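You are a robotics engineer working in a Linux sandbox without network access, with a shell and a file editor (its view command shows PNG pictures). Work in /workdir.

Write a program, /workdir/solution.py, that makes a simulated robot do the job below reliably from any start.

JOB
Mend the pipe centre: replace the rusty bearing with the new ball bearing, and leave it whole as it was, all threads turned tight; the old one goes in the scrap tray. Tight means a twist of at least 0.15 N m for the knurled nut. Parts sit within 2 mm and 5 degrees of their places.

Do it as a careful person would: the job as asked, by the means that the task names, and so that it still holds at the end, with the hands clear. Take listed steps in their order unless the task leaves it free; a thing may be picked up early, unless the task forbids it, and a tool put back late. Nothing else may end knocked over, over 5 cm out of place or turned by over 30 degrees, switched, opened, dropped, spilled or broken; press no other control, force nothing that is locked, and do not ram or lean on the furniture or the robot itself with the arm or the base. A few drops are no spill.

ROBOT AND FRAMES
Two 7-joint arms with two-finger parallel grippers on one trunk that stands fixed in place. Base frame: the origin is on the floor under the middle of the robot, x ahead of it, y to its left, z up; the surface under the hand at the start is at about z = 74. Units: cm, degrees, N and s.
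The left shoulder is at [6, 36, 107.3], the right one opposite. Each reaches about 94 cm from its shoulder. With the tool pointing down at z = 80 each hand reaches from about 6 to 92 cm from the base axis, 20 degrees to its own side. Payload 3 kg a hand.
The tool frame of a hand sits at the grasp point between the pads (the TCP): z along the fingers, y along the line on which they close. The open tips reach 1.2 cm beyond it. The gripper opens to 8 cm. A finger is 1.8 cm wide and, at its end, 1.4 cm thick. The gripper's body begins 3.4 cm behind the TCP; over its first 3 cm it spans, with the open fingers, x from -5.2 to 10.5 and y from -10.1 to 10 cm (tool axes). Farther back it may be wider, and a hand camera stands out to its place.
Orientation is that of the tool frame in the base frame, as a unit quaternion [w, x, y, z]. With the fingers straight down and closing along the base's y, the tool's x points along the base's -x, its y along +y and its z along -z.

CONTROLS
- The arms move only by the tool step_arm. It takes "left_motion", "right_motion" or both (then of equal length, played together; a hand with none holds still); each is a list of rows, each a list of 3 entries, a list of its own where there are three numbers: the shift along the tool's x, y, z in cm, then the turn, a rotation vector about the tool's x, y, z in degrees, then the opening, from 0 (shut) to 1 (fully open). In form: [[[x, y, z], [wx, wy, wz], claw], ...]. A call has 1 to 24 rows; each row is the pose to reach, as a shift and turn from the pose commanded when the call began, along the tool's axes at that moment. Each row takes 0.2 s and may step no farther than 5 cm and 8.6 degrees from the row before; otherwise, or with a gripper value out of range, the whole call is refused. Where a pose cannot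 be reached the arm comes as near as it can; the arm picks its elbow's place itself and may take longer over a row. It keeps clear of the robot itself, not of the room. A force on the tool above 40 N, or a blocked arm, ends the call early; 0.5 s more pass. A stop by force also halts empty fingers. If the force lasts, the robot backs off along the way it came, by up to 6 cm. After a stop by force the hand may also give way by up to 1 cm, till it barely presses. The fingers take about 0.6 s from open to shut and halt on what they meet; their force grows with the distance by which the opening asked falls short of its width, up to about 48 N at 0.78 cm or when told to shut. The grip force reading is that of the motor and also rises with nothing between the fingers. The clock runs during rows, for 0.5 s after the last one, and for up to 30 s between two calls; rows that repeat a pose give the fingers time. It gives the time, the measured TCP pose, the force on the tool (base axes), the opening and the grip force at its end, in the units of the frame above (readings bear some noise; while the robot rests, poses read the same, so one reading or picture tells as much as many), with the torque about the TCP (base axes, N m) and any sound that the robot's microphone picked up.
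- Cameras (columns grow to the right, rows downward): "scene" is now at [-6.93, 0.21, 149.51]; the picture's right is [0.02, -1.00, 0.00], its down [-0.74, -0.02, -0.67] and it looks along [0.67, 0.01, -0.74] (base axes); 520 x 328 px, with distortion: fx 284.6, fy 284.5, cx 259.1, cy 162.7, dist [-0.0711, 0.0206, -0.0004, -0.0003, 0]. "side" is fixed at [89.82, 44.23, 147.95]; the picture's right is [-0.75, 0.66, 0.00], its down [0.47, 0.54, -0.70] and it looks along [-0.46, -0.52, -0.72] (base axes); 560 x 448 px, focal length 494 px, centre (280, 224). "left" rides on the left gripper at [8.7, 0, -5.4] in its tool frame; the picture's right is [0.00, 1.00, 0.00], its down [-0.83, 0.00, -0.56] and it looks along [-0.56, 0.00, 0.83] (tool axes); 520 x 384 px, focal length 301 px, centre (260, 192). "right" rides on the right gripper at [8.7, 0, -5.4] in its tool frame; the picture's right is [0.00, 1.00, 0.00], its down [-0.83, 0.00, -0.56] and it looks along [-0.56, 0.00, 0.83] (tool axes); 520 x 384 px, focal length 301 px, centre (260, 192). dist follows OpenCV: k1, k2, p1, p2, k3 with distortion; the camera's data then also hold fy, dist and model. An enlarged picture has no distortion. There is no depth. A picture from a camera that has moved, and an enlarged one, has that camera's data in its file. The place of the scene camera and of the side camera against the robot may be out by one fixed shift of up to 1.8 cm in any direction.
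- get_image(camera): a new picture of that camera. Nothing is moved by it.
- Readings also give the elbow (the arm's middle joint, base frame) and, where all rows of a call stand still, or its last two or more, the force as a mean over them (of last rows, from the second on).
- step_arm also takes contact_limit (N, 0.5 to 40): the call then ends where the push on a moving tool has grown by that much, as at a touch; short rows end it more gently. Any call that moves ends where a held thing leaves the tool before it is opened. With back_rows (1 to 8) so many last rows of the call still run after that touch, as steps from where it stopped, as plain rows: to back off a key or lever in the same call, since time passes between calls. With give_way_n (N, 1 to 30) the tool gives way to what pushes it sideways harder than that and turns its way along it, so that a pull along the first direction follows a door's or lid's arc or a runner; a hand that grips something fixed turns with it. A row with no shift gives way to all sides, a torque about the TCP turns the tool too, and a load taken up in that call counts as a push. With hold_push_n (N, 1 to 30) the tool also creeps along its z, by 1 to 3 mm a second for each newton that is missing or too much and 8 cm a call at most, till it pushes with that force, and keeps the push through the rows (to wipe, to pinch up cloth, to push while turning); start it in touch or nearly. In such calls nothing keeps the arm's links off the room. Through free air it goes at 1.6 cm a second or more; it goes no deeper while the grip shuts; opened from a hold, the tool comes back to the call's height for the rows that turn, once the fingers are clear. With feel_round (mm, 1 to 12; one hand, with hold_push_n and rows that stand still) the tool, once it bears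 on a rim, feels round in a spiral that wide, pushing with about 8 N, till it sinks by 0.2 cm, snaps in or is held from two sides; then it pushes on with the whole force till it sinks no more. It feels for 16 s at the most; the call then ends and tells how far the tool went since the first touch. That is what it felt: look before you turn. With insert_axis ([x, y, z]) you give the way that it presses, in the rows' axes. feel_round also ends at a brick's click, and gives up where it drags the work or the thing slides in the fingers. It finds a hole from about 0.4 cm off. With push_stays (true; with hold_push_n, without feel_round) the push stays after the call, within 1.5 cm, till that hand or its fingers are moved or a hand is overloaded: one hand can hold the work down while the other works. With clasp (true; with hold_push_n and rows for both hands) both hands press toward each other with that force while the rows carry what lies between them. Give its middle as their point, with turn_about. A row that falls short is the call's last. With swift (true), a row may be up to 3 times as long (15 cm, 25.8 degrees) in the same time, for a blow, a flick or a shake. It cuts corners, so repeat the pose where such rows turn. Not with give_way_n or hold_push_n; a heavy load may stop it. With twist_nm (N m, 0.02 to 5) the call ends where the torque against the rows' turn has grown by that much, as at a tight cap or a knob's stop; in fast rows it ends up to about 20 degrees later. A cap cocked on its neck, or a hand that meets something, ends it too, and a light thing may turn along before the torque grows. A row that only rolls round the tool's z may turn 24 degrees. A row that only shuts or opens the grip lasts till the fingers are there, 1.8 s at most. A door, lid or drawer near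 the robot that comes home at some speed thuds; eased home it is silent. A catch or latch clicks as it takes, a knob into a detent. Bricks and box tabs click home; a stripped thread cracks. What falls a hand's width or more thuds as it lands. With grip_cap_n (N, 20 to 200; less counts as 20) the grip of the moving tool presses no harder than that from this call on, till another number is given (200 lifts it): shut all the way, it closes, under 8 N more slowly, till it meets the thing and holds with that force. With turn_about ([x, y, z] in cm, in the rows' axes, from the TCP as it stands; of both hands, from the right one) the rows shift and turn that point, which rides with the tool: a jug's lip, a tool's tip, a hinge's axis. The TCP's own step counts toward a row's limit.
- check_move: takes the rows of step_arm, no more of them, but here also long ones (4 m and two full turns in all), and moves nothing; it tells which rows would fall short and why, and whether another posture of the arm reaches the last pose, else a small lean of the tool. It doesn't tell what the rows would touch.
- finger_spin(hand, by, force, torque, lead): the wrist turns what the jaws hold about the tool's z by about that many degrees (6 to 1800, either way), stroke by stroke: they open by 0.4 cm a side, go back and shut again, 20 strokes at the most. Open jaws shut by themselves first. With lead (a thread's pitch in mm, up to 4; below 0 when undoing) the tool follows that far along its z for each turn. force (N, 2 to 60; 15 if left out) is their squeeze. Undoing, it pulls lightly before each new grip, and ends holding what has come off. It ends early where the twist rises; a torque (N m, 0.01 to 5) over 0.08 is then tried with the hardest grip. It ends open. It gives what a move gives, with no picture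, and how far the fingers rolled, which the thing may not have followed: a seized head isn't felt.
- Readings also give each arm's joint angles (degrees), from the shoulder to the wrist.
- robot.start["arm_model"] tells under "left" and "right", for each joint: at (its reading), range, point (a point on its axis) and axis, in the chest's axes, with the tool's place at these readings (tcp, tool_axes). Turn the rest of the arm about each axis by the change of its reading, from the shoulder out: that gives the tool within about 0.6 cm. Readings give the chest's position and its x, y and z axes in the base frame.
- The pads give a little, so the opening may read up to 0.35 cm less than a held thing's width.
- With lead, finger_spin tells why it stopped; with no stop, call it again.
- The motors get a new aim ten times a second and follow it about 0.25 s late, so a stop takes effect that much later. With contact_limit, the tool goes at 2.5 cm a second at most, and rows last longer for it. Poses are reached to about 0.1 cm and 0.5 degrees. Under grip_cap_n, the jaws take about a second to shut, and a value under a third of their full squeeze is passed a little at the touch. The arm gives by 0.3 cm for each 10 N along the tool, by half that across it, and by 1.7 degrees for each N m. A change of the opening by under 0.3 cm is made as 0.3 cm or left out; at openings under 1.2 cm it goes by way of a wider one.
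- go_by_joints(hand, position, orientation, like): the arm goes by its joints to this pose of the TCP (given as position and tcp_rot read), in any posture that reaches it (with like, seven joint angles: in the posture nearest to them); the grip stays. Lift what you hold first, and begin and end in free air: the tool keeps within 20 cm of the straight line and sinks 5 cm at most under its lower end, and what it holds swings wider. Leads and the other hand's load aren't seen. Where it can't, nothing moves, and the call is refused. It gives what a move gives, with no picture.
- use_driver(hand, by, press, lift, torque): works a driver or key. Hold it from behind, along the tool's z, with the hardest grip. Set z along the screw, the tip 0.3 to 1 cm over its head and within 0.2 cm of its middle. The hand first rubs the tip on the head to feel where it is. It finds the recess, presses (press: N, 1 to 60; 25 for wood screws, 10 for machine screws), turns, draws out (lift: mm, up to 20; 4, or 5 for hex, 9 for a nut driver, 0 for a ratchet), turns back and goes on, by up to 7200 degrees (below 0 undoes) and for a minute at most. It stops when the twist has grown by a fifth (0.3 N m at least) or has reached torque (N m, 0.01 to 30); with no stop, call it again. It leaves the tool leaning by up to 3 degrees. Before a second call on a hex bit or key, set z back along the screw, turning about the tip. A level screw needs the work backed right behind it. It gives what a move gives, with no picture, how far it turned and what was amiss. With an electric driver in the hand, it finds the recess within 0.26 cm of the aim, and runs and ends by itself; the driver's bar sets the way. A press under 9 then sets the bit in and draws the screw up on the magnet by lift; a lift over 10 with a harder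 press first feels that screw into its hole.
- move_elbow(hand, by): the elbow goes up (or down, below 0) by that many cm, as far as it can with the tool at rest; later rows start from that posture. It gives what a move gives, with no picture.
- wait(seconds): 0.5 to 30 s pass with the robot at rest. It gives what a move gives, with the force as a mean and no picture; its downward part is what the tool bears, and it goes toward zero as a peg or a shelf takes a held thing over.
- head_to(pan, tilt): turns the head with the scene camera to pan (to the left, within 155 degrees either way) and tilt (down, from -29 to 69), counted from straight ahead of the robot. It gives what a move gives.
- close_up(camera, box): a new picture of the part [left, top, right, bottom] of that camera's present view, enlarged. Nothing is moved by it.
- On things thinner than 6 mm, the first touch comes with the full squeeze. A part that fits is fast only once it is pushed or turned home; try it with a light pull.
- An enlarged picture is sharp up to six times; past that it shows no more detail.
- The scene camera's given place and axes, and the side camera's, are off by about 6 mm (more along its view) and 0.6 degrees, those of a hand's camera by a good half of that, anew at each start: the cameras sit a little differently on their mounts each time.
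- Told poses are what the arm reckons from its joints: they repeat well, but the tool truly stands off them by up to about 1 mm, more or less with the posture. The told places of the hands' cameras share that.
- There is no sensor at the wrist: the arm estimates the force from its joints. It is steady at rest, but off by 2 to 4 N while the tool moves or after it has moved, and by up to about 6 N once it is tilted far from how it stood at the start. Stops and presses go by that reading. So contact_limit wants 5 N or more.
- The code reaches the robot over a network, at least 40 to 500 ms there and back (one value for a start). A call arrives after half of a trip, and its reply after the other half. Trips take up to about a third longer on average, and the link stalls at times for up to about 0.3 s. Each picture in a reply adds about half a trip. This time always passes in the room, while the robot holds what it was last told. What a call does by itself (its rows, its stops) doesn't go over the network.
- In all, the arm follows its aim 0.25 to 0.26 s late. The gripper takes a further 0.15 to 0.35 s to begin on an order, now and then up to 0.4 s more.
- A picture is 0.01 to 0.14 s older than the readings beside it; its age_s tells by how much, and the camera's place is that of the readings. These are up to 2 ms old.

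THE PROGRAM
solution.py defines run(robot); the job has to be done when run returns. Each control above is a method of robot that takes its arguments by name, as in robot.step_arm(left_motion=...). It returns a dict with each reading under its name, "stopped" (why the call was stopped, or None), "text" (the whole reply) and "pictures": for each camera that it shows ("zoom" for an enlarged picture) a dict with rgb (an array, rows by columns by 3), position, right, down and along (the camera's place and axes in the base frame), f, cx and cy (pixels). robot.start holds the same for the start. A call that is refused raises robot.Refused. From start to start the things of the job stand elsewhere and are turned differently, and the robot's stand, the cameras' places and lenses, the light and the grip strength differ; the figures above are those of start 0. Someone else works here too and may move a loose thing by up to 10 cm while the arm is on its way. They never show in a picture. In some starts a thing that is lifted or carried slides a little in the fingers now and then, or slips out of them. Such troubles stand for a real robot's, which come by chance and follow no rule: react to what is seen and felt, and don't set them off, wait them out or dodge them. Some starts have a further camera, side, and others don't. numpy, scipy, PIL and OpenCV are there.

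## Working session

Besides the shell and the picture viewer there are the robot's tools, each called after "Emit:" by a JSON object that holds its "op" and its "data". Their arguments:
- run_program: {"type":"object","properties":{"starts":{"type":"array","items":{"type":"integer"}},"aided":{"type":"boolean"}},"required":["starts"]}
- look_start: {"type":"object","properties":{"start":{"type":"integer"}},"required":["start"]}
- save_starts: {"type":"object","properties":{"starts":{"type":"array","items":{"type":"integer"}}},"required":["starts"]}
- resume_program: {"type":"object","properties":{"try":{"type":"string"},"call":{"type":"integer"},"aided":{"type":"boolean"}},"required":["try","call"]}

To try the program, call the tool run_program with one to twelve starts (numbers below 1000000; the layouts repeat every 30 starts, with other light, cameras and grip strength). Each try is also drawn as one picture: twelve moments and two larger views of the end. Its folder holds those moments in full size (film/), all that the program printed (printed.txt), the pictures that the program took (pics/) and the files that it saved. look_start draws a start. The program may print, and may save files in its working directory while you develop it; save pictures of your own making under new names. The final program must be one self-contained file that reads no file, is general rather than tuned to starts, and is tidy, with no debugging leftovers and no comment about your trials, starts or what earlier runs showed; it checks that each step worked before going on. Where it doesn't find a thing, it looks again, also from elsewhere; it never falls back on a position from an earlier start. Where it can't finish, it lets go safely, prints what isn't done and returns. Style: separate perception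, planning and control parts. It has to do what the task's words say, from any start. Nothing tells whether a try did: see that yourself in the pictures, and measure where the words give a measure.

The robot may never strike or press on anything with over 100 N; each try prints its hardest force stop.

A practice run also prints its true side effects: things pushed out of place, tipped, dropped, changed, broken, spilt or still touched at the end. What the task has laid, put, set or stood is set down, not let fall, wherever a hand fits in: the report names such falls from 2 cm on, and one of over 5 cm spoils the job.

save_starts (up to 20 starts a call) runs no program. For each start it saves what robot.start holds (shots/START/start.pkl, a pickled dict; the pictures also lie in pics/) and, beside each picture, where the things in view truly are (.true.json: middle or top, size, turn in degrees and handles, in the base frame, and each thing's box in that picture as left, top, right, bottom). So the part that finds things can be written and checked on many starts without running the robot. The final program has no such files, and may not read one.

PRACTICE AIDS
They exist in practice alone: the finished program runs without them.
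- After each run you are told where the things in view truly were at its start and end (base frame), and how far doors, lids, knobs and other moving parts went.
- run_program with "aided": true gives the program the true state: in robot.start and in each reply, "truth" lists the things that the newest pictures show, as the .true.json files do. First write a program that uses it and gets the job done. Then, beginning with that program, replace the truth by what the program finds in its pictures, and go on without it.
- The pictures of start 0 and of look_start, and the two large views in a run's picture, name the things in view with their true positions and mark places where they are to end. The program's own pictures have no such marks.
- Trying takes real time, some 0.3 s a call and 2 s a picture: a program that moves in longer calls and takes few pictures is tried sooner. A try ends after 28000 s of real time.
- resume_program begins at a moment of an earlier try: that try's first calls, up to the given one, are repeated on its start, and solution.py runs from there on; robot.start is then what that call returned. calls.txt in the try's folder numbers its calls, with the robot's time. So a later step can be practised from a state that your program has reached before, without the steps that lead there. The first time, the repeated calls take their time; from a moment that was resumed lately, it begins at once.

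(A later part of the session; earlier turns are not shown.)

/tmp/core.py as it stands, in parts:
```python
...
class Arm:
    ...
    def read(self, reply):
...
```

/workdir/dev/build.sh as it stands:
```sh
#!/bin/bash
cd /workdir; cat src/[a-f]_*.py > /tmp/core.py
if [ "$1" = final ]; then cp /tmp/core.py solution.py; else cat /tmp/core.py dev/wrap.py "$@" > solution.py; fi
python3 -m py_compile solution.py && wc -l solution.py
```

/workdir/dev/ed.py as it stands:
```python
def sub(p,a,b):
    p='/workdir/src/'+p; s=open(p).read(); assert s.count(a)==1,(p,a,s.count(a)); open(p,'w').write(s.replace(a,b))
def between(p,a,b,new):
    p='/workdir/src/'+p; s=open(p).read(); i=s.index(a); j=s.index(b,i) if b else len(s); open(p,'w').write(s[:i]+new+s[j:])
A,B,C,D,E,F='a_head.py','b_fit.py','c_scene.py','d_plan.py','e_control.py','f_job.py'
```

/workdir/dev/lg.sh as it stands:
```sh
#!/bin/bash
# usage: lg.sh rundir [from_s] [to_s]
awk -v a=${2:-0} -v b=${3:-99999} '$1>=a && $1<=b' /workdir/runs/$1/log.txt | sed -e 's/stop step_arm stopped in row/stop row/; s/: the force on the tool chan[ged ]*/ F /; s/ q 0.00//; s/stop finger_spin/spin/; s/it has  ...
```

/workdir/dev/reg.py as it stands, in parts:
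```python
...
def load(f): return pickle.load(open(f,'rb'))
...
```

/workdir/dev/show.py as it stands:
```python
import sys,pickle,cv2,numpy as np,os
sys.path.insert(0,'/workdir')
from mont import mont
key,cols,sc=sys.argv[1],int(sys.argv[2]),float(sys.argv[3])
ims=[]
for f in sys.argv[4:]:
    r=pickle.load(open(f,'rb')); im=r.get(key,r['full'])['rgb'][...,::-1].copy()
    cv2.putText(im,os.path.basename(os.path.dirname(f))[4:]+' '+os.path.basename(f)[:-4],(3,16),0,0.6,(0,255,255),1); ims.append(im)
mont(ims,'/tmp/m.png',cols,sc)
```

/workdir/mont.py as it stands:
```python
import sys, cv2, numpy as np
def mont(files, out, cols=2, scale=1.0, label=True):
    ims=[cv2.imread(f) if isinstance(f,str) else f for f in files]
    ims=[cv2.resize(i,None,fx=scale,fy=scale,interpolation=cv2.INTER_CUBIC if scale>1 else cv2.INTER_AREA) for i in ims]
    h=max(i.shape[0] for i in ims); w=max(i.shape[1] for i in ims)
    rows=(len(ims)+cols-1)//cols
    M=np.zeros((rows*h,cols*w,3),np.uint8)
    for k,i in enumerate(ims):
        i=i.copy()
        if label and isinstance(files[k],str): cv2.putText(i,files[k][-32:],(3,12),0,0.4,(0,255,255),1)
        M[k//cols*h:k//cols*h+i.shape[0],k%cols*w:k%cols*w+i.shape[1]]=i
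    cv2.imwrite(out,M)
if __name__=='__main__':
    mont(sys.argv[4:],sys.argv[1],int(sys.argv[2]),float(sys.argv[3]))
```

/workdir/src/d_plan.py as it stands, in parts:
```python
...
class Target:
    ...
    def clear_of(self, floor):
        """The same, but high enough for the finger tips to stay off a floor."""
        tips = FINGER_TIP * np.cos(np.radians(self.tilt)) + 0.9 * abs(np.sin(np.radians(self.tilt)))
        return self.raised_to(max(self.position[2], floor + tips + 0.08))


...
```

Emit:
{"op": "run_program", "data": {"starts": [72,90,91,92,93,94,95,96,97,98,103,104], "aided": true}}

```text
start 72: the program ran to its end; ended at 745 s after 244 calls; force stops 0; side effects: none; picture: runs/026_start72/film.png
truly, at the start (base frame, cm): ball bearing middle [71.1, -20.8, 76.5], turned -114.0 degrees; cone head middle [62.0, -10.0, 82.8], turned -90.0 degrees; knurled nut middle [62.0, -10.0, 86.3], turned -90.0 degrees; scrap top [60.0, 15.0, 74.4], turned -87.0 degrees; scrap tray middle [60.0, 15.0, 75.4], turned -87.0 degrees; leaflet middle [89.2, -2.5, 87.3], turned -86.0 degrees; bearing carton middle [71.1, -20.8, 75.0], turned -120.0 degrees
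truly, at the end (base frame, cm): ball bearing middle [62.0, -10.0, 83.1], turned -115.0 degrees; cone head middle [62.0, -10.0, 82.8], turned -121.0 degrees; knurled nut middle [62.0, -10.0, 86.3], turned 89.0 degrees; rusty bearing middle [59.8, 15.2, 74.9], turned -84.0 degrees; scrap top [60.0, 15.0, 74.4], turned -87.0 degrees; scrap tray middle [60.0, 15.0, 75.4], turned -87.0 degrees
MODE 
Trying again: the cone head slipped out of the fingers.
The pipe centre is mended and its nut is tight; the rusty bearing lies in the scrap tray.
calls 244 pics 54 real 343 ['wist 0.59']

start 90: the program ran to its end; ended at 824 s after 231 calls; force stops 0; side effects: none; picture: runs/026_start90/film.png
truly, at the start (base frame, cm): ball bearing middle [63.5, -29.0, 76.5], turned -91.0 degrees; cone head middle [57.0, -5.0, 82.8], turned -90.0 degrees; knurled nut middle [57.0, -5.0, 86.3], turned -90.0 degrees; scrap top [55.0, 20.0, 74.4], turned -87.0 degrees; scrap tray middle [55.0, 20.0, 75.4], turned -87.0 degrees; bearing carton middle [63.5, -29.0, 75.0], turned -97.0 degrees
truly, at the end (base frame, cm): ball bearing middle [57.0, -5.0, 83.1], turned -96.0 degrees; cone head middle [57.0, -5.0, 82.8], turned -89.0 degrees; knurled nut middle [57.0, -5.0, 86.3], turned 88.0 degrees; rusty bearing middle [54.9, 19.7, 74.9], turned -90.0 degrees; scrap top [55.0, 20.0, 74.4], turned -87.0 degrees; bearing carton middle [63.5, -29.0, 75.0], turned -97.0 degrees; scrap tray middle [55.0, 20.0, 75.4], turned -87.0 degrees
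MODE 
The pipe centre is mended and its nut is tight; the rusty bearing lies in the scrap tray.
calls 231 pics 49 real 373 ['wist 0.21', 'wist 0.4']

start 91: the program ran to its end; ended at 715 s after 208 calls; force stops 0; side effects: none; picture: runs/026_start91/film.png
truly, at the start (base frame, cm): ball bearing middle [55.2, -10.2, 76.5], turned -79.0 degrees; cone head middle [62.0, 0.0, 82.8], turned -90.0 degrees; knurled nut middle [62.0, 0.0, 86.3], turned -90.0 degrees; scrap top [60.0, 25.0, 74.4], turned -87.0 degrees; bearing carton middle [55.2, -10.2, 75.0], turned -85.0 degrees; leaflet middle [79.6, -7.7, 87.3], turned -81.0 degrees; scrap tray middle [60.0, 25.0, 75.4], turned -87.0 degrees
truly, at the end (base frame, cm): ball bearing middle [62.0, 0.0, 83.1], turned -94.0 degrees; cone head middle [62.0, 0.0, 82.8], turned -89.0 degrees; knurled nut middle [62.0, 0.0, 86.3], turned 74.0 degrees; rusty bearing middle [59.8, 25.3, 74.9], turned -90.0 degrees; scrap top [60.0, 25.0, 74.4], turned -87.0 degrees; scrap tray middle [60.0, 25.0, 75.4], turned -87.0 degrees
MODE 
The pipe centre is mended and its nut is tight; the rusty bearing lies in the scrap tray.
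calls 208 pics 48 real 348 ['wist 0.48']

start 92: the program ran to its end; ended at 722 s after 238 calls; force stops 0; side effects: none; picture: runs/026_start92/film.png
truly, at the start (base frame, cm): ball bearing middle [43.5, -4.4, 76.5], turned -90.0 degrees; cone head middle [57.0, 5.0, 82.8], turned -90.0 degrees; knurled nut middle [57.0, 5.0, 86.3], turned -90.0 degrees; scrap top [55.0, 30.0, 74.4], turned -87.0 degrees; scrap tray middle [55.0, 30.0, 75.4], turned -87.0 degrees; bearing carton middle [43.5, -4.4, 75.0], turned -96.0 degrees
truly, at the end (base frame, cm): ball bearing middle [57.0, 5.0, 83.1], turned -88.0 degrees; cone head middle [57.0, 5.0, 82.8], turned -90.0 degrees; knurled nut middle [57.0, 5.0, 86.3], turned 74.0 degrees; rusty bearing middle [55.3, 30.5, 74.9], turned -90.0 degrees; scrap top [55.0, 30.0, 74.4], turned -87.0 degrees; scrap tray middle [55.0, 30.0, 75.4], turned -87.0 degrees
MODE nut:2:0.95 new:1:0.6 cone:2:0.8 old:1:0.6
Trying again: the nut sits too low in the fingers to be turned.
The pipe centre is mended and its nut is tight; the rusty bearing lies in the scrap tray.
calls 238 pics 54 real 358 ['wist 0.48']

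start 93: the program ran to its end; ended at 668 s after 207 calls; force stops 0; side effects: none; picture: runs/026_start93/film.png
truly, at the start (base frame, cm): ball bearing middle [58.8, -15.4, 76.5], turned -69.0 degrees; cone head middle [57.0, 5.0, 82.8], turned -90.0 degrees; knurled nut middle [57.0, 5.0, 86.3], turned -90.0 degrees; scrap top [55.0, 30.0, 74.4], turned -87.0 degrees; bearing carton middle [58.8, -15.4, 75.0], turned -75.0 degrees; scrap tray middle [55.0, 30.0, 75.4], turned -87.0 degrees
truly, at the end (base frame, cm): ball bearing middle [57.0, 5.0, 83.1], turned -70.0 degrees; cone head middle [57.0, 5.0, 82.8], turned -134.0 degrees; knurled nut middle [57.0, 5.0, 86.3], turned 73.0 degrees; rusty bearing middle [55.3, 30.0, 74.9], turned -90.0 degrees; scrap top [55.0, 30.0, 74.4], turned -87.0 degrees; scrap tray middle [55.0, 30.0, 75.4], turned -87.0 degrees; bearing carton middle [58.8, -15.4, 75.0], turned -75.0 degrees
MODE 
The pipe centre is mended and its nut is tight; the rusty bearing lies in the scrap tray.
calls 207 pics 48 real 339 ['wist 0.52']

start 94: the program ran to its end; ended at 793 s after 244 calls; force stops 1, the hardest at 40 N; side effects: none; picture: runs/026_start94/film.png
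truly, at the start (base frame, cm): ball bearing middle [57.8, -17.8, 76.5], turned -73.0 degrees; cone head middle [57.0, -5.0, 82.8], turned -90.0 degrees; knurled nut middle [57.0, -5.0, 86.3], turned -90.0 degrees; scrap top [55.0, 20.0, 74.4], turned -87.0 degrees; leaflet middle [78.4, -15.6, 87.3], turned -78.0 degrees; bearing carton middle [57.8, -17.8, 75.0], turned -79.0 degrees; scrap tray middle [55.0, 20.0, 75.4], turned -87.0 degrees; lid middle [92.0, -55.0, 89.3], turned -90.0 degrees
truly, at the end (base frame, cm): ball bearing middle [57.0, -5.0, 83.1], turned -45.0 degrees; cone head middle [57.0, -5.0, 82.8], turned -86.0 degrees; knurled nut middle [57.0, -5.0, 86.3], turned 97.0 degrees; rusty bearing middle [55.0, 20.0, 74.9], turned -90.0 degrees; scrap top [55.0, 20.0, 74.4], turned -87.0 degrees; scrap tray middle [55.0, 20.0, 75.4], turned -87.0 degrees; bearing carton middle [57.7, -17.7, 75.0], turned -79.0 degrees
MODE 
Trying again: the fingers missed the new bearing.
The pipe centre is mended and its nut is tight; the rusty bearing lies in the scrap tray.
calls 244 pics 51 real 390 ['wist 0.12', 'wist 0.43']

start 95: the program ran to its end; ended at 656 s after 210 calls; force stops 0; side effects: none; picture: runs/026_start95/film.png
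truly, at the start (base frame, cm): ball bearing middle [55.9, -24.7, 76.5], turned -123.0 degrees; cone head middle [57.0, -10.0, 82.8], turned -90.0 degrees; knurled nut middle [57.0, -10.0, 86.3], turned -90.0 degrees; scrap top [55.0, 15.0, 74.4], turned -87.0 degrees; scrap tray middle [55.0, 15.0, 75.4], turned -87.0 degrees; bearing carton middle [55.9, -24.7, 75.0], turned -129.0 degrees
truly, at the end (base frame, cm): ball bearing middle [57.0, -10.0, 83.1], turned -123.0 degrees; cone head middle [57.0, -9.9, 82.8], turned -91.0 degrees; knurled nut middle [57.0, -10.0, 86.3], turned 90.0 degrees; rusty bearing middle [54.9, 14.6, 74.9], turned -90.0 degrees; scrap top [55.0, 15.0, 74.4], turned -87.0 degrees; bearing carton middle [55.9, -24.7, 75.0], turned -129.0 degrees; scrap tray middle [55.0, 15.0, 75.4], turned -87.0 degrees
MODE 
The pipe centre is mended and its nut is tight; the rusty bearing lies in the scrap tray.
calls 210 pics 48 real 312 ['wist 0.45']

start 96: the program ran to its end; ended at 741 s after 245 calls; force stops 0; side effects: none; picture: runs/026_start96/film.png
truly, at the start (base frame, cm): ball bearing middle [58.6, -14.2, 76.5], turned -102.0 degrees; cone head middle [62.0, 5.0, 82.8], turned -90.0 degrees; knurled nut middle [62.0, 5.0, 86.3], turned -90.0 degrees; scrap top [60.0, 30.0, 74.4], turned -87.0 degrees; scrap tray middle [60.0, 30.0, 75.4], turned -87.0 degrees; bearing carton middle [58.6, -14.2, 75.0], turned -108.0 degrees
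truly, at the end (base frame, cm): ball bearing middle [62.0, 5.0, 83.1], turned -101.0 degrees; cone head middle [62.0, 5.0, 82.8], turned -90.0 degrees; knurled nut middle [62.0, 5.0, 86.3], turned 89.0 degrees; rusty bearing middle [59.7, 30.0, 74.9], turned -83.0 degrees; scrap top [60.0, 30.0, 74.4], turned -87.0 degrees; scrap tray middle [60.0, 30.0, 75.4], turned -87.0 degrees; bearing carton middle [58.6, -14.2, 75.0], turned -108.0 degrees
MODE 
Trying again: the nut sits too low in the fingers to be turned.
The pipe centre is mended and its nut is tight; the rusty bearing lies in the scrap tray.
calls 245 pics 55 real 347 ['wist 0.48']

start 97: the program ran to its end; ended at 738 s after 204 calls; force stops 0; side effects: none; picture: runs/026_start97/film.png
truly, at the start (base frame, cm): ball bearing middle [60.6, -20.9, 76.5], turned -102.0 degrees; cone head middle [62.0, 0.0, 82.8], turned -90.0 degrees; knurled nut middle [62.0, 0.0, 86.3], turned -90.0 degrees; scrap top [60.0, 25.0, 74.4], turned -87.0 degrees; bearing carton middle [60.6, -20.9, 75.0], turned -108.0 degrees; scrap tray middle [60.0, 25.0, 75.4], turned -87.0 degrees
truly, at the end (base frame, cm): ball bearing middle [62.0, 0.0, 83.1], turned -101.0 degrees; cone head middle [62.0, -0.1, 82.8], turned -90.0 degrees; knurled nut middle [62.0, 0.0, 86.3], turned 74.0 degrees; rusty bearing middle [60.3, 24.8, 74.9], turned -90.0 degrees; scrap top [60.0, 25.0, 74.4], turned -87.0 degrees; scrap tray middle [60.0, 25.0, 75.4], turned -87.0 degrees; bearing carton middle [60.6, -21.0, 75.0], turned -108.0 degrees
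MODE 
The pipe centre is mended and its nut is tight; the rusty bearing lies in the scrap tray.
calls 204 pics 48 real 365 ['wist 0.36']

start 98: the program ran to its end; ended at 682 s after 211 calls; force stops 0; side effects: none; picture: runs/026_start98/film.png
truly, at the start (base frame, cm): ball bearing middle [58.7, -14.2, 76.5], turned -107.0 degrees; cone head middle [57.0, 5.0, 82.8], turned -90.0 degrees; knurled nut middle [57.0, 5.0, 86.3], turned -90.0 degrees; scrap top [55.0, 30.0, 74.4], turned -87.0 degrees; scrap tray middle [55.0, 30.0, 75.4], turned -87.0 degrees; leaflet middle [83.4, -8.0, 87.3], turned -99.0 degrees; bearing carton middle [58.7, -14.2, 75.0], turned -113.0 degrees
truly, at the end (base frame, cm): ball bearing middle [57.0, 5.0, 83.1], turned -108.0 degrees; cone head middle [57.0, 5.0, 82.8], turned -90.0 degrees; knurled nut middle [57.0, 5.0, 86.3], turned 90.0 degrees; rusty bearing middle [54.6, 29.6, 74.9], turned -90.0 degrees; scrap top [55.0, 30.0, 74.4], turned -87.0 degrees; scrap tray middle [55.0, 30.0, 75.4], turned -87.0 degrees; bearing carton middle [58.7, -14.2, 75.0], turned -113.0 degrees
MODE 
The pipe centre is mended and its nut is tight; the rusty bearing lies in the scrap tray.
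calls 211 pics 48 real 314 ['wist 0.48']

start 103: the program ran to its end; ended at 699 s after 205 calls; force stops 0; side effects: none; picture: runs/026_start103/film.png
truly, at the start (base frame, cm): ball bearing middle [74.4, -29.0, 76.5], turned -98.0 degrees; cone head middle [72.0, -5.0, 82.8], turned -90.0 degrees; knurled nut middle [72.0, -5.0, 86.3], turned -90.0 degrees; scrap top [70.0, 20.0, 74.4], turned -87.0 degrees; scrap tray middle [70.0, 20.0, 75.4], turned -87.0 degrees
truly, at the end (base frame, cm): ball bearing middle [72.0, -5.0, 83.1], turned -99.0 degrees; cone head middle [72.0, -5.0, 82.8], turned -81.0 degrees; knurled nut middle [72.0, -5.0, 86.3], turned 74.0 degrees; rusty bearing middle [69.8, 19.8, 74.9], turned -91.0 degrees; scrap top [70.0, 20.0, 74.4], turned -87.0 degrees
MODE nut:2:0.5 old:1:0.65
The pipe centre is mended and its nut is tight; the rusty bearing lies in the scrap tray.
calls 205 pics 48 real 347 ['wist 0.6']

start 104: the program ran to its end; ended at 700 s after 212 calls; force stops 0; side effects: none; picture: runs/026_start104/film.png
truly, at the start (base frame, cm): ball bearing middle [44.2, -20.4, 76.5], turned -88.0 degrees; cone head middle [57.0, -10.0, 82.8], turned -90.0 degrees; knurled nut middle [57.0, -10.0, 86.3], turned -90.0 degrees; scrap top [55.0, 15.0, 74.4], turned -87.0 degrees; bearing carton middle [44.2, -20.4, 75.0], turned -94.0 degrees; scrap tray middle [55.0, 15.0, 75.4], turned -87.0 degrees
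truly, at the end (base frame, cm): ball bearing middle [57.0, -10.0, 83.1], turned -89.0 degrees; cone head middle [57.0, -10.0, 82.8], turned -90.0 degrees; knurled nut middle [57.0, -10.0, 86.3], turned 86.0 degrees; rusty bearing middle [54.8, 14.9, 74.9], turned -90.0 degrees; scrap top [54.9, 14.9, 74.4], turned -87.0 degrees; bearing carton middle [44.2, -20.4, 75.0], turned -94.0 degrees; scrap tray middle [54.9, 14.9, 75.4], turned -87.0 degrees
MODE 
The pipe centre is mended and its nut is tight; the rusty bearing lies in the scrap tray.
calls 212 pics 48 real 328 ['wist 0.51']
```

```bash
cd /workdir; W=190 dev/lg.sh 026_start94 | sed -n '22,70p'; echo; W=170 dev/lg.sh 026_start90 | tail -14
```

```text
 381.1 #115 p29 load rusty [-0.03 0.04 0.7 ] [54.97 20.04 75.03] lean 0.1 true [55.0, 19.9, 75.0] 0
 385.5 #118 p30 look r rusty [54.97 20.04 74.9 ] lean 0.0 q 1.00 true [55.0, 20.0, 74.9] 0 
 393.6 #123 p32 look r new [ 57.86 -17.74 76.5 ] lean 0.0 q 0.86 true [57.8, -17.8, 76.5] 0 
 393.6 #124 p32 target [ 57.86 -17.74 77.28] -30 0 5.6
 401.1 #127 p33 look r new [ 57.84 -17.71 76.5 ] lean 0.0 q 0.92 true [57.8, -17.8, 76.5] 0 
 408.7 #131 p33 stop row 1 (right hand): the force on the tool passed [57.91, -17.65, 77.3] [-1.3, 1.1, -0.9] 3.85 
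 408.7 #131 p33 take !! the fingers missed the new
 421.8 #138 p34 look r new [ 57.93 -17.77 76.5 ] lean 0.0 q 0.84 true [57.9, -17.8, 76.5] 0 
 421.8 #139 p34 target [ 57.93 -17.77 77.28] -30 0 5.6
 430.7 #143 p35 look r new [ 57.95 -17.75 76.5 ] lean 0.0 q 0.92 true [57.9, -17.8, 76.5] 0 
 440.3 #148 p35 took new 3.33 [10, 30, 9, 126, -10, 25, 56]
 446.5 #151 p36 load new [ 0.05 -0. 0.83] [56.91 -5.03 89.11] lean 0.3 true [56.9, -5.1, 89.1] 0
 456.8 #156 p37 load new [0.07 0.02 0.79] [57. -4.93 83.12] lean 0.3 true [57.0, -5.0, 83.1] 0
 461.3 #159 p38 look r new [57.01 -4.97 83.13] lean 0.3 q 0.83 true [57.0, -5.0, 83.1] 0 
 465.1 #162 p39 look r cone [ 43.02 -23.1 76.65] lean 0.0 q 0.78 true [43.0, -23.1, 76.7] 0 
 473.7 #167 p40 look r cone [ 43. -23.06 76.65] lean 0.0 q 0.77 true [43.0, -23.1, 76.7] 0 
 484.0 #172 p40 took cone 5.0 [8, 14, 9, 156, -12, 10, 29]
 492.4 #175 p41 load cone [-0.05 -0. 1.16] [57.08 -5.03 91.08] lean 0.9 true [57.1, -5.1, 91.1] 0
 505.2 #181 p42 load cone [-0.03 0.02 1.14] [57.03 -4.9 82.85] lean 0.6 true [57.0, -5.0, 82.8] 0
 510.2 #184 p43 look r cone [57. -4.92 82.86] lean 0.9 q 0.83 true [57.0, -5.0, 82.8] 0 
 514.8 #188 p44 look r nut [41. -9.08 74.7 ] lean 0.0 q 0.96 true [41.0, -9.1, 74.7] 0 
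 524.0 #193 p45 look r nut [40.98 -9.04 74.7 ] lean 0.0 q 0.93 true [41.0, -9.1, 74.7] 0 
 534.4 #198 p45 took nut 2.52 [21, 23, 12, 145, -22, 13, 54]
 541.7 #201 p46 load nut [-0.1 0.01 0.56] [57.12 -5.02 89.37] lean 0.5 true [57.1, -5.1, 89.4] 0
 548.8 #205 p46 stop row 7 (right hand) F [56.93, -4.99, 87.83] [-1.0, 0.1, 0.2] 2.48 
 550.6 #207 p47 load nut [-0.08 0.04 0.66] [57.01 -4.95 87.17] lean 0.2 true [57.0, -5.0, 87.2] 0
 616.5 #208 p47 spin [57.06, -5.05, 87.38] [-1.2, 0.7, -0.4] 4.0 1000.0
 679.5 #209 p47 spin [57.04, -4.98, 86.92] [-1.1, 0.7, -0.5] 3.89 900.0
 723.7 #210 p47 spin HARD 0.53 N m [57.07, -5.02, 86.82] [-1.1, 0.0, -0.2] 3.89 274.0
 724.9 #212 p48 look r nut [56.99 -4.98 86.25] lean 0.1 q 0.65 true [57.0, -5.0, 86.3] 0 
 747.3 #227 p48 twist 0.12
 769.1 #228 p48 spin HARD 0.55 N m [57.03, -4.96, 86.91] [-0.4, 0.1, -0.3] 3.89 38.0
 770.5 #230 p49 look r nut [57.04 -4.98 86.27] lean 0.0 q 0.71 true [57.0, -5.0, 86.3] 0 
 784.8 #239 p49 twist 0.43
 786.4 #241 p50 look r nut [57.04 -4.96 86.29] lean 0.0 q 0.73 true [57.0, -5.0, 86.3] 0 

 539.9 #179 p43 look r nut [41.07 -9.17 74.7 ] lean 0.0 q 0.93 true [41.0, -9.1, 74.7] 0 
 551.5 #184 p43 took nut 2.51 [12, 24, 19, 145, -31, 15, 60]
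 559.4 #187 p44 load nut [-0.04 -0.08 0.65] [57.13 -5.25 89.39] lean 0.8 true [57.0, -5.1, 89.4] 1
 568.1 #191 p44 stop row 8 (right hand) F [57.05, -5.08, 87.82] [-1.5, -0.4, 1.9] 2.51 
 570.0 #193 p45 load nut [-0.01 -0.04 0.66] [57.06 -5.12 87.16] lean 0.3 true [57.0, -5.0, 87.2] 0
 637.0 #194 p45 spin [57.06, -5.06, 87.61] [0.0, 1.8, 1.6] 3.96 1000.0
 701.9 #195 p45 spin [57.07, -5.07, 87.4] [-1.6, 1.6, -0.2] 4.03 900.0
 747.0 #196 p45 spin HARD 0.55 N m [57.05, -5.12, 87.38] [0.6, -0.8, 1.4] 3.96 307.0
 748.6 #198 p46 look r nut [57.04 -5.1 86.28] lean 0.1 q 0.66 true [57.0, -5.0, 86.3] 0 
 773.5 #213 p46 twist 0.21
 796.7 #214 p46 spin HARD 0.51 N m [57.09, -5.13, 86.95] [-0.1, 0.8, 0.7] 3.99 53.0
 798.1 #216 p47 look r nut [57.08 -5.11 86.29] lean 0.1 q 0.79 true [57.0, -5.0, 86.3] 0 
 814.6 #226 p47 twist 0.4
 816.2 #228 p48 look r nut [57.07 -5.11 86.28] lean 0.1 q 0.77 true [57.0, -5.0, 86.3] 0 
```

```bash
cd /workdir; grep -l "tool passed" runs/*/log.txt | wc -l; grep -H -B1 "tool passed" runs/0[12]*/log.txt | cut -c6-200 | tail -30; ls runs/*/log.txt | wc -l; grep -h "took new" runs/0[12]*/log.txt | wc -l; grep -h twist runs/0[12]*/log.txt | awk '{print $NF}' | sort -n | tr '\n' ' '
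```

```text
6
018_start3/log.txt- 285.8 # 78 p23 load knurled nut [-0.08  0.06  0.68] [41.08  4.96 89.4 ] lean 2.2 q 0.00 true [41.0, 4.9, 89.5] 180
018_start3/log.txt: 296.0 # 83 p23   stop step_arm stopped in row 9 (right hand): the force on the tool passed  [40.91, 4.98, 75.27] [-0.5, -0.8, 0.5] 2.5 

018_start3/log.txt- 340.5 #118 p30 load cone head [-0.09  0.04  0.72] [41.09 -8.94 91.39] lean 0.2 q 0.00 true [57.0, 5.0, 82.8] 0
018_start3/log.txt: 350.8 #123 p30   stop step_arm stopped in row 9 (right hand): the force on the tool passed  [40.93, -9.02, 77.41] [-1.3, -0.8, -1.4] 4.99 

019_start13/log.txt-  94.4 # 47 p15   stop step_arm stopped in row 3 (right hand): the force on the tool changed [41.97, -10.06, 75.5] [0.9, 0.7, 3.4] 5.0 
019_start13/log.txt: 109.7 # 53 p15   stop step_arm stopped in row 2 (right hand): the force on the tool passed  [41.98, -9.99, 75.52] [1.4, 1.7, 2.2] 5.0 

020_start1/log.txt- 487.6 #202 p47 look r knurled nut [48.08  4.   74.7 ] lean 0.0 q 0.94 true [48.1, 4.0, 74.7] 0 
020_start1/log.txt: 507.8 #211 p47   stop step_arm stopped in row 11 (right hand): the force on the tool passed [48.92, 4.02, 80.6] [-0.3, 1.5, -0.4] 2.46 

020_start10/log.txt- 426.4 #150 p34 load cone head [ 0.06 -0.03  0.22] [47.06 -6.07 80.41] lean 78.8 q 0.00 true [47.0, -6.0, 80.4] 79
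020_start10/log.txt: 428.6 #152 p34   stop step_arm stopped in row 1 (right hand): the force on the tool passed  [47.22, -6.08, 80.57] [-5.0, -3.8, 2.6] 4.98 

020_start4/log.txt- 536.8 #207 p46 look r new bearing [46.93  1.18 74.5 ] lean 0.0 q 0.80 true [47.0, 1.1, 74.5] 0 
020_start4/log.txt: 558.5 #216 p46   stop step_arm stopped in row 11 (right hand): the force on the tool passed [47.93, 1.22, 81.25] [2.9, 0.2, -3.0] 3.31 

026_start94/log.txt- 401.1 #127 p33 look r new bearing [ 57.84 -17.71  76.5 ] lean 0.0 q 0.92 true [57.8, -17.8, 76.5] 0 
026_start94/log.txt: 408.7 #131 p33   stop step_arm stopped in row 1 (right hand): the force on the tool passed  [57.91, -17.65, 77.3] [-1.3, 1.1, -0.9] 3.85 
55
58
-0.06 -0.06 -0.03 -0.02 -0.02 -0.02 -0.01 -0.01 -0.01 -0.01 -0.01 -0.01 -0.01 0.0 0.0 0.0 0.0 0.0 0.0 0.01 0.01 0.01 0.01 0.01 0.01 0.01 0.01 0.01 0.03 0.12 0.17 0.21 0.22 0.3 0.3 0.31 0.35 0.36 0.37 0.39 0.4 0.41 0.41 0.42 0.43 0.43 0.44 0.44 0.44 0.45 0.45 0.47 0.47 0.47 0.48 0.48 0.48 0.48 0.48 0.5 0.51 0.52 0.52 0.53 0.53 0.55 0.55 0.56 0.56 0.58 0.59 0.59 0.6 0.6 0.65 
```

```bash
cd /workdir; rm -f /tmp/m.png; python3 dev/show.py full 3 0.8 /workdir/runs/026_start94/p033.pkl /workdir/runs/026_start94/p034.pkl /workdir/runs/026_start94/p035.pkl | head -5
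```

```text
(no output)
```

View /tmp/m.png

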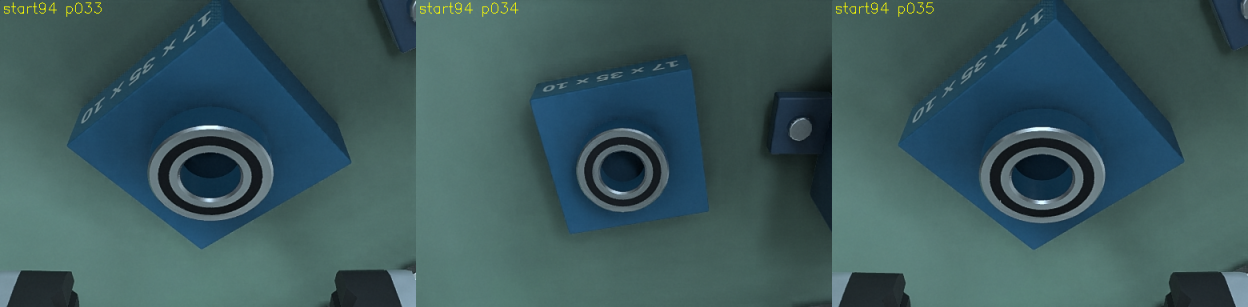

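```bash
cd /workdir; python3 - <<'E'
exec(open('dev/ed.py').read())
sub(D,"floor + tips + 0.08))","floor + tips + 0.15))")
E
dev/build.sh
```

```text
1693 solution.py
```

Emit:
{"op": "run_program", "data": {"starts": [120,121,122,123,124,126,127,129,130,131,132,133], "aided": true}}

```text
start 120: the program ran to its end; ended at 691 s after 211 calls; force stops 0; side effects: none; picture: runs/027_start120/film.png
truly, at the start (base frame, cm): ball bearing middle [63.5, -29.0, 76.5], turned -91.0 degrees; cone head middle [57.0, -5.0, 82.8], turned -90.0 degrees; knurled nut middle [57.0, -5.0, 86.3], turned -90.0 degrees; scrap top [55.0, 20.0, 74.4], turned -87.0 degrees; scrap tray middle [55.0, 20.0, 75.4], turned -87.0 degrees; bearing carton middle [63.5, -29.0, 75.0], turned -97.0 degrees; leaflet middle [82.9, -1.8, 87.3], turned -86.0 degrees
truly, at the end (base frame, cm): ball bearing middle [57.0, -5.0, 83.1], turned -90.0 degrees; cone head middle [56.9, -5.0, 82.8], turned -90.0 degrees; knurled nut middle [57.0, -5.0, 86.3], turned 85.0 degrees; rusty bearing middle [55.0, 20.1, 74.9], turned -90.0 degrees; scrap top [54.9, 19.9, 74.4], turned -87.0 degrees; bearing carton middle [63.5, -29.0, 75.0], turned -97.0 degrees; scrap tray middle [54.9, 19.9, 75.4], turned -87.0 degrees
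The pipe centre is mended and its nut is tight; the rusty bearing lies in the scrap tray.
calls 211 pics 48 real 326 ['wist 0.51']

start 121: the program ran to its end; ended at 726 s after 212 calls; force stops 0; side effects: none; picture: runs/027_start121/film.png
truly, at the start (base frame, cm): ball bearing middle [55.2, -10.2, 76.5], turned -79.0 degrees; cone head middle [62.0, 0.0, 82.8], turned -90.0 degrees; knurled nut middle [62.0, 0.0, 86.3], turned -90.0 degrees; scrap top [60.0, 25.0, 74.4], turned -87.0 degrees; leaflet middle [79.6, -7.7, 87.3], turned -81.0 degrees; scrap tray middle [60.0, 25.0, 75.4], turned -87.0 degrees; bearing carton middle [55.2, -10.2, 75.0], turned -85.0 degrees
truly, at the end (base frame, cm): ball bearing middle [62.0, 0.0, 83.1], turned -93.0 degrees; cone head middle [62.0, 0.0, 82.8], turned -90.0 degrees; knurled nut middle [62.0, 0.0, 86.3], turned 87.0 degrees; rusty bearing middle [60.1, 24.9, 74.9], turned -90.0 degrees; scrap top [60.0, 24.8, 74.4], turned -87.0 degrees; scrap tray middle [60.0, 24.8, 75.4], turned -87.0 degrees
The pipe centre is mended and its nut is tight; the rusty bearing lies in the scrap tray.
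calls 212 pics 48 real 340 ['wist 0.47']

start 122: the program ran to its end; ended at 741 s after 213 calls; force stops 0; side effects: none; picture: runs/027_start122/film.png
truly, at the start (base frame, cm): ball bearing middle [43.5, -4.4, 76.5], turned -90.0 degrees; cone head middle [57.0, 5.0, 82.8], turned -90.0 degrees; knurled nut middle [57.0, 5.0, 86.3], turned -90.0 degrees; scrap top [55.0, 30.0, 74.4], turned -87.0 degrees; scrap tray middle [55.0, 30.0, 75.4], turned -87.0 degrees; bearing carton middle [43.5, -4.4, 75.0], turned -96.0 degrees; leaflet middle [78.8, 12.8, 87.3], turned -92.0 degrees
truly, at the end (base frame, cm): ball bearing middle [57.0, 5.0, 83.1], turned -90.0 degrees; cone head middle [57.0, 5.0, 82.8], turned -90.0 degrees; knurled nut middle [57.0, 5.0, 86.3], turned 104.0 degrees; rusty bearing middle [55.0, 30.1, 74.9], turned -90.0 degrees; scrap top [55.0, 30.0, 74.4], turned -87.0 degrees; scrap tray middle [55.0, 30.0, 75.4], turned -87.0 degrees
The pipe centre is mended and its nut is tight; the rusty bearing lies in the scrap tray.
calls 213 pics 48 real 356 ['wist 0.51']

start 123: the program ran to its end; ended at 716 s after 212 calls; force stops 0; side effects: none; picture: runs/027_start123/film.png
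truly, at the start (base frame, cm): ball bearing middle [58.8, -15.4, 76.5], turned -69.0 degrees; cone head middle [57.0, 5.0, 82.8], turned -90.0 degrees; knurled nut middle [57.0, 5.0, 86.3], turned -90.0 degrees; scrap top [55.0, 30.0, 74.4], turned -87.0 degrees; scrap tray middle [55.0, 30.0, 75.4], turned -87.0 degrees; bearing carton middle [58.8, -15.4, 75.0], turned -75.0 degrees; leaflet middle [86.4, 12.9, 87.3], turned -76.0 degrees
truly, at the end (base frame, cm): ball bearing middle [57.0, 5.0, 83.1], turned -69.0 degrees; cone head middle [57.0, 5.0, 82.8], turned -91.0 degrees; knurled nut middle [57.0, 5.0, 86.3], turned 90.0 degrees; rusty bearing middle [54.8, 30.1, 74.9], turned -90.0 degrees; scrap top [55.0, 30.0, 74.4], turned -87.0 degrees; scrap tray middle [55.0, 30.0, 75.4], turned -87.0 degrees; bearing carton middle [58.8, -15.4, 75.0], turned -75.0 degrees
The pipe centre is mended and its nut is tight; the rusty bearing lies in the scrap tray.
calls 212 pics 48 real 334 ['wist 0.42']

start 124: the program ran to its end; ended at 739 s after 231 calls; force stops 0; side effects: none; picture: runs/027_start124/film.png
truly, at the start (base frame, cm): ball bearing middle [57.8, -17.8, 76.5], turned -73.0 degrees; cone head middle [57.0, -5.0, 82.8], turned -90.0 degrees; knurled nut middle [57.0, -5.0, 86.3], turned -90.0 degrees; scrap top [55.0, 20.0, 74.4], turned -87.0 degrees; scrap tray middle [55.0, 20.0, 75.4], turned -87.0 degrees; leaflet middle [78.4, -15.6, 87.3], turned -78.0 degrees; bearing carton middle [57.8, -17.8, 75.0], turned -79.0 degrees
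truly, at the end (base frame, cm): ball bearing middle [57.0, -5.0, 83.1], turned -43.0 degrees; cone head middle [57.0, -5.0, 82.8], turned -95.0 degrees; knurled nut middle [57.0, -5.0, 86.3], turned 74.0 degrees; rusty bearing middle [54.9, 20.3, 74.9], turned -14.0 degrees; scrap top [55.0, 20.0, 74.4], turned -87.0 degrees; scrap tray middle [55.0, 20.0, 75.4], turned -87.0 degrees; bearing carton middle [57.8, -17.8, 75.0], turned -79.0 degrees
Trying again: the rusty bearing does not sit in the fingers as it should.
The pipe centre is mended and its nut is tight; the rusty bearing lies in the scrap tray.
calls 231 pics 52 real 393 ['wist 0.3']

start 126: the program ran to its end; ended at 672 s after 208 calls; force stops 0; side effects: none; picture: runs/027_start126/film.png
truly, at the start (base frame, cm): ball bearing middle [58.6, -14.2, 76.5], turned -102.0 degrees; cone head middle [62.0, 5.0, 82.8], turned -90.0 degrees; knurled nut middle [62.0, 5.0, 86.3], turned -90.0 degrees; scrap top [60.0, 30.0, 74.4], turned -87.0 degrees; scrap tray middle [60.0, 30.0, 75.4], turned -87.0 degrees; bearing carton middle [58.6, -14.2, 75.0], turned -108.0 degrees
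truly, at the end (base frame, cm): ball bearing middle [62.0, 5.0, 83.1], turned -103.0 degrees; cone head middle [62.0, 5.0, 82.8], turned -93.0 degrees; knurled nut middle [62.0, 5.0, 86.3], turned 75.0 degrees; rusty bearing middle [60.4, 30.3, 74.9], turned -90.0 degrees; scrap top [60.0, 30.0, 74.4], turned -87.0 degrees; scrap tray middle [60.0, 30.0, 75.4], turned -87.0 degrees; bearing carton middle [58.6, -14.2, 75.0], turned -108.0 degrees
The pipe centre is mended and its nut is tight; the rusty bearing lies in the scrap tray.
calls 208 pics 48 real 335 ['wist 0.45']

start 127: the program ran to its end; ended at 674 s after 212 calls; force stops 0; side effects: none; picture: runs/027_start127/film.png
truly, at the start (base frame, cm): ball bearing middle [60.6, -20.9, 76.5], turned -102.0 degrees; cone head middle [62.0, 0.0, 82.8], turned -90.0 degrees; knurled nut middle [62.0, 0.0, 86.3], turned -90.0 degrees; scrap top [60.0, 25.0, 74.4], turned -87.0 degrees; scrap tray middle [60.0, 25.0, 75.4], turned -87.0 degrees; bearing carton middle [60.6, -20.9, 75.0], turned -108.0 degrees
truly, at the end (base frame, cm): ball bearing middle [62.0, 0.0, 83.1], turned -102.0 degrees; cone head middle [62.0, 0.0, 82.8], turned -90.0 degrees; knurled nut middle [62.0, 0.0, 86.3], turned 89.0 degrees; rusty bearing middle [60.0, 24.8, 74.9], turned -89.0 degrees; scrap top [60.0, 25.0, 74.4], turned -87.0 degrees; scrap tray middle [60.0, 25.0, 75.4], turned -87.0 degrees; bearing carton middle [60.6, -20.9, 75.0], turned -108.0 degrees
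The pipe centre is mended and its nut is tight; the rusty bearing lies in the scrap tray.
calls 212 pics 48 real 325 ['wist 0.45']

start 129: the program ran to its end; ended at 720 s after 204 calls; force stops 0; side effects: none; picture: runs/027_start129/film.png
truly, at the start (base frame, cm): ball bearing middle [41.5, -21.1, 76.5], turned -69.0 degrees; cone head middle [57.0, -5.0, 82.8], turned -90.0 degrees; knurled nut middle [57.0, -5.0, 86.3], turned -90.0 degrees; scrap top [55.0, 20.0, 74.4], turned -87.0 degrees; bearing carton middle [41.5, -21.1, 75.0], turned -75.0 degrees; scrap tray middle [55.0, 20.0, 75.4], turned -87.0 degrees; leaflet middle [81.9, 7.1, 87.3], turned -102.0 degrees
truly, at the end (base frame, cm): ball bearing middle [57.0, -5.0, 83.1], turned -68.0 degrees; cone head middle [57.0, -5.0, 82.8], turned -90.0 degrees; knurled nut middle [57.0, -5.0, 86.3], turned 74.0 degrees; rusty bearing middle [55.0, 20.0, 74.9], turned -90.0 degrees; scrap top [55.0, 20.0, 74.4], turned -87.0 degrees; bearing carton middle [41.5, -21.1, 75.0], turned -75.0 degrees; scrap tray middle [55.0, 20.0, 75.4], turned -87.0 degrees
The pipe centre is mended and its nut is tight; the rusty bearing lies in the scrap tray.
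calls 204 pics 48 real 363 ['wist 0.41']

start 130: the program ran to its end; ended at 667 s after 202 calls; force stops 0; side effects: none; picture: runs/027_start130/film.png
truly, at the start (base frame, cm): ball bearing middle [45.2, -22.4, 76.5], turned -122.0 degrees; cone head middle [57.0, 0.0, 82.8], turned -90.0 degrees; knurled nut middle [57.0, 0.0, 86.3], turned -90.0 degrees; scrap top [55.0, 25.0, 74.4], turned -87.0 degrees; scrap tray middle [55.0, 25.0, 75.4], turned -87.0 degrees; bearing carton middle [45.2, -22.4, 75.0], turned -128.0 degrees; leaflet middle [76.9, -9.7, 87.3], turned -78.0 degrees
truly, at the end (base frame, cm): ball bearing middle [57.0, 0.0, 83.1], turned -121.0 degrees; cone head middle [57.0, 0.0, 82.8], turned -91.0 degrees; knurled nut middle [57.0, 0.0, 86.3], turned 73.0 degrees; rusty bearing middle [55.2, 25.0, 74.9], turned -90.0 degrees; scrap top [55.0, 25.2, 74.4], turned -87.0 degrees; bearing carton middle [45.2, -22.4, 75.0], turned -128.0 degrees; scrap tray middle [55.0, 25.2, 75.4], turned -87.0 degrees
The pipe centre is mended and its nut is tight; the rusty bearing lies in the scrap tray.
calls 202 pics 48 real 346 ['wist 0.51']

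start 131: the program ran to its end; ended at 759 s after 228 calls; force stops 0; side effects: none; picture: runs/027_start131/film.png
truly, at the start (base frame, cm): ball bearing middle [59.4, -28.0, 76.5], turned -126.0 degrees; cone head middle [62.0, -5.0, 82.8], turned -90.0 degrees; knurled nut middle [62.0, -5.0, 86.3], turned -90.0 degrees; scrap top [60.0, 20.0, 74.4], turned -87.0 degrees; scrap tray middle [60.0, 20.0, 75.4], turned -87.0 degrees; bearing carton middle [59.4, -28.0, 75.0], turned -132.0 degrees
truly, at the end (base frame, cm): ball bearing middle [62.0, -5.0, 83.1], turned -133.0 degrees; cone head middle [62.0, -5.0, 82.8], turned -135.0 degrees; knurled nut middle [62.0, -5.0, 86.3], turned 74.0 degrees; rusty bearing middle [59.9, 19.6, 74.9], turned -90.0 degrees; scrap top [60.0, 20.0, 74.4], turned -87.0 degrees; bearing carton middle [59.5, -28.1, 75.0], turned -133.0 degrees; scrap tray middle [60.0, 20.0, 75.4], turned -87.0 degrees
Trying again: the new bearing slipped out of the fingers.
The pipe centre is mended and its nut is tight; the rusty bearing lies in the scrap tray.
calls 228 pics 52 real 373 ['wist 0.46']

start 132: the program ran to its end; ended at 670 s after 205 calls; force stops 0; side effects: none; picture: runs/027_start132/film.png
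truly, at the start (base frame, cm): ball bearing middle [71.1, -20.8, 76.5], turned -114.0 degrees; cone head middle [62.0, -10.0, 82.8], turned -90.0 degrees; knurled nut middle [62.0, -10.0, 86.3], turned -90.0 degrees; scrap top [60.0, 15.0, 74.4], turned -87.0 degrees; scrap tray middle [60.0, 15.0, 75.4], turned -87.0 degrees; leaflet middle [89.2, -2.5, 87.3], turned -86.0 degrees; bearing carton middle [71.1, -20.8, 75.0], turned -120.0 degrees
truly, at the end (base frame, cm): ball bearing middle [62.0, -10.0, 83.1], turned -115.0 degrees; cone head middle [62.0, -10.0, 82.8], turned -90.0 degrees; knurled nut middle [62.0, -10.0, 86.3], turned 74.0 degrees; rusty bearing middle [60.4, 15.6, 74.9], turned -90.0 degrees; scrap top [60.0, 15.0, 74.4], turned -87.0 degrees; scrap tray middle [60.0, 15.0, 75.4], turned -87.0 degrees
The pipe centre is mended and its nut is tight; the rusty bearing lies in the scrap tray.
calls 205 pics 49 real 348 ['wist 0.53']

start 133: the program ran to its end; ended at 766 s after 205 calls; force stops 0; side effects: none; picture: runs/027_start133/film.png
truly, at the start (base frame, cm): ball bearing middle [74.3, -29.1, 76.5], turned -98.0 degrees; cone head middle [72.0, -5.0, 82.8], turned -90.0 degrees; knurled nut middle [72.0, -5.0, 86.3], turned -90.0 degrees; scrap top [70.0, 20.0, 74.4], turned -87.0 degrees; bearing carton middle [74.3, -29.1, 75.0], turned -104.0 degrees; scrap tray middle [70.0, 20.0, 75.4], turned -87.0 degrees
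truly, at the end (base frame, cm): ball bearing middle [72.0, -5.0, 83.1], turned -103.0 degrees; cone head middle [72.0, -5.0, 82.8], turned -90.0 degrees; knurled nut middle [72.0, -5.0, 86.3], turned -75.0 degrees; rusty bearing middle [70.5, 20.7, 74.9], turned -104.0 degrees; scrap top [70.0, 20.0, 74.4], turned -87.0 degrees
The pipe centre is mended and its nut is tight; the rusty bearing lies in the scrap tray.
calls 205 pics 48 real 371 ['wist 0.37']
```

```bash
cd /workdir; W=170 dev/lg.sh 027_start124 | grep -A9 -B3 "!!" | head -24; grep -h "load " runs/02[67]*/log.txt | awk '{print $5}' | sort | uniq -c
```

```text
 329.3 # 89 p25 look r cone [ 43.01 -25.12 76.65] lean 0.0 q 0.73 true [43.0, -25.1, 76.7] 0 
 335.1 # 93 p26 look r rusty [56.97 -5.11 83.14] lean 0.2 q 0.87 true [57.0, -5.1, 83.1] 0 
 348.5 #101 p26 took rusty 3.51 [2, 24, 30, 117, -17, 44, 43]
 348.5 #102 p27 look_at_load !! the rusty does not sit in the fingers as it should
 350.5 #103 p27 stop row 1 (right hand): the held thing left the tool; [56.67, -5.11, 90.08] [0.7, 0.7, -0.5] 0.0 
 363.1 #110 p28 look r rusty [56.92 -4.95 83.66] lean 15.6 q 0.87 true [57.0, -4.9, 83.6] 16 
 363.1 #110 p28 search done rusty
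 364.9 #113 p29 look r rusty [56.92 -4.94 83.68] lean 15.7 q 0.85 true [57.0, -4.9, 83.6] 16 
 364.9 #114 p29 target [56.92 -4.94 84.46] -60 0 5.6
 380.3 #121 p29 took rusty 3.33 [12, 22, 20, 117, -11, 43, 99]
 380.3 #122 p30 load rusty [ 0.06 -0.04 0.91] [56.82 -4.99 89.39] lean 14.2 true [56.8, -5.0, 89.4] 14
 380.3 #123 p30 target [55.01 20.28 76.07] 0 -5 5.6
 401.7 #133 p32 load rusty [ 0.05 -0.03 1.02] [54.99 20.27 75.12] lean 8.1 true [55.0, 20.3, 75.1] 8
      1 !!
     49 cone
     50 knurled
     96 load
     51 new
     48 rusty
```

```bash
cd /workdir; rm -f /tmp/m.png; python3 dev/show.py full 3 0.8 /workdir/runs/027_start124/p027.pkl /workdir/runs/027_start124/p028.pkl /workdir/runs/027_start124/p030.pkl | head -5; python3 -c "
import pickle; print([t for t in pickle.load(open('/workdir/runs/027_start124/p027.pkl','rb'))['truth'] if 'rusty' in t['name']])"; W=170 dev/lg.sh 027_start124 400 420
```

```text
[{'name': 'rusty bearing', 'centre': [57.0, -4.9, 83.6], 'size': [3.5, 3.5, 1.0], 'yaw': -72.0, 'tilt': 16, 'foot_top_z': [82.7, 84.6]}]
 401.7 #133 p32 load rusty [ 0.05 -0.03 1.02] [54.99 20.27 75.12] lean 8.1 true [55.0, 20.3, 75.1] 8
 405.7 #136 p33 look r rusty [54.89 20.25 74.9 ] lean 0.0 q 1.00 true [54.9, 20.3, 74.9] 0 
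 414.9 #143 p35 look r new [ 57.77 -17.8 76.5 ] lean 0.0 q 0.86 true [57.8, -17.8, 76.5] 0 
 414.9 #144 p35 target [ 57.77 -17.8 77.35] -30 0 5.6
```

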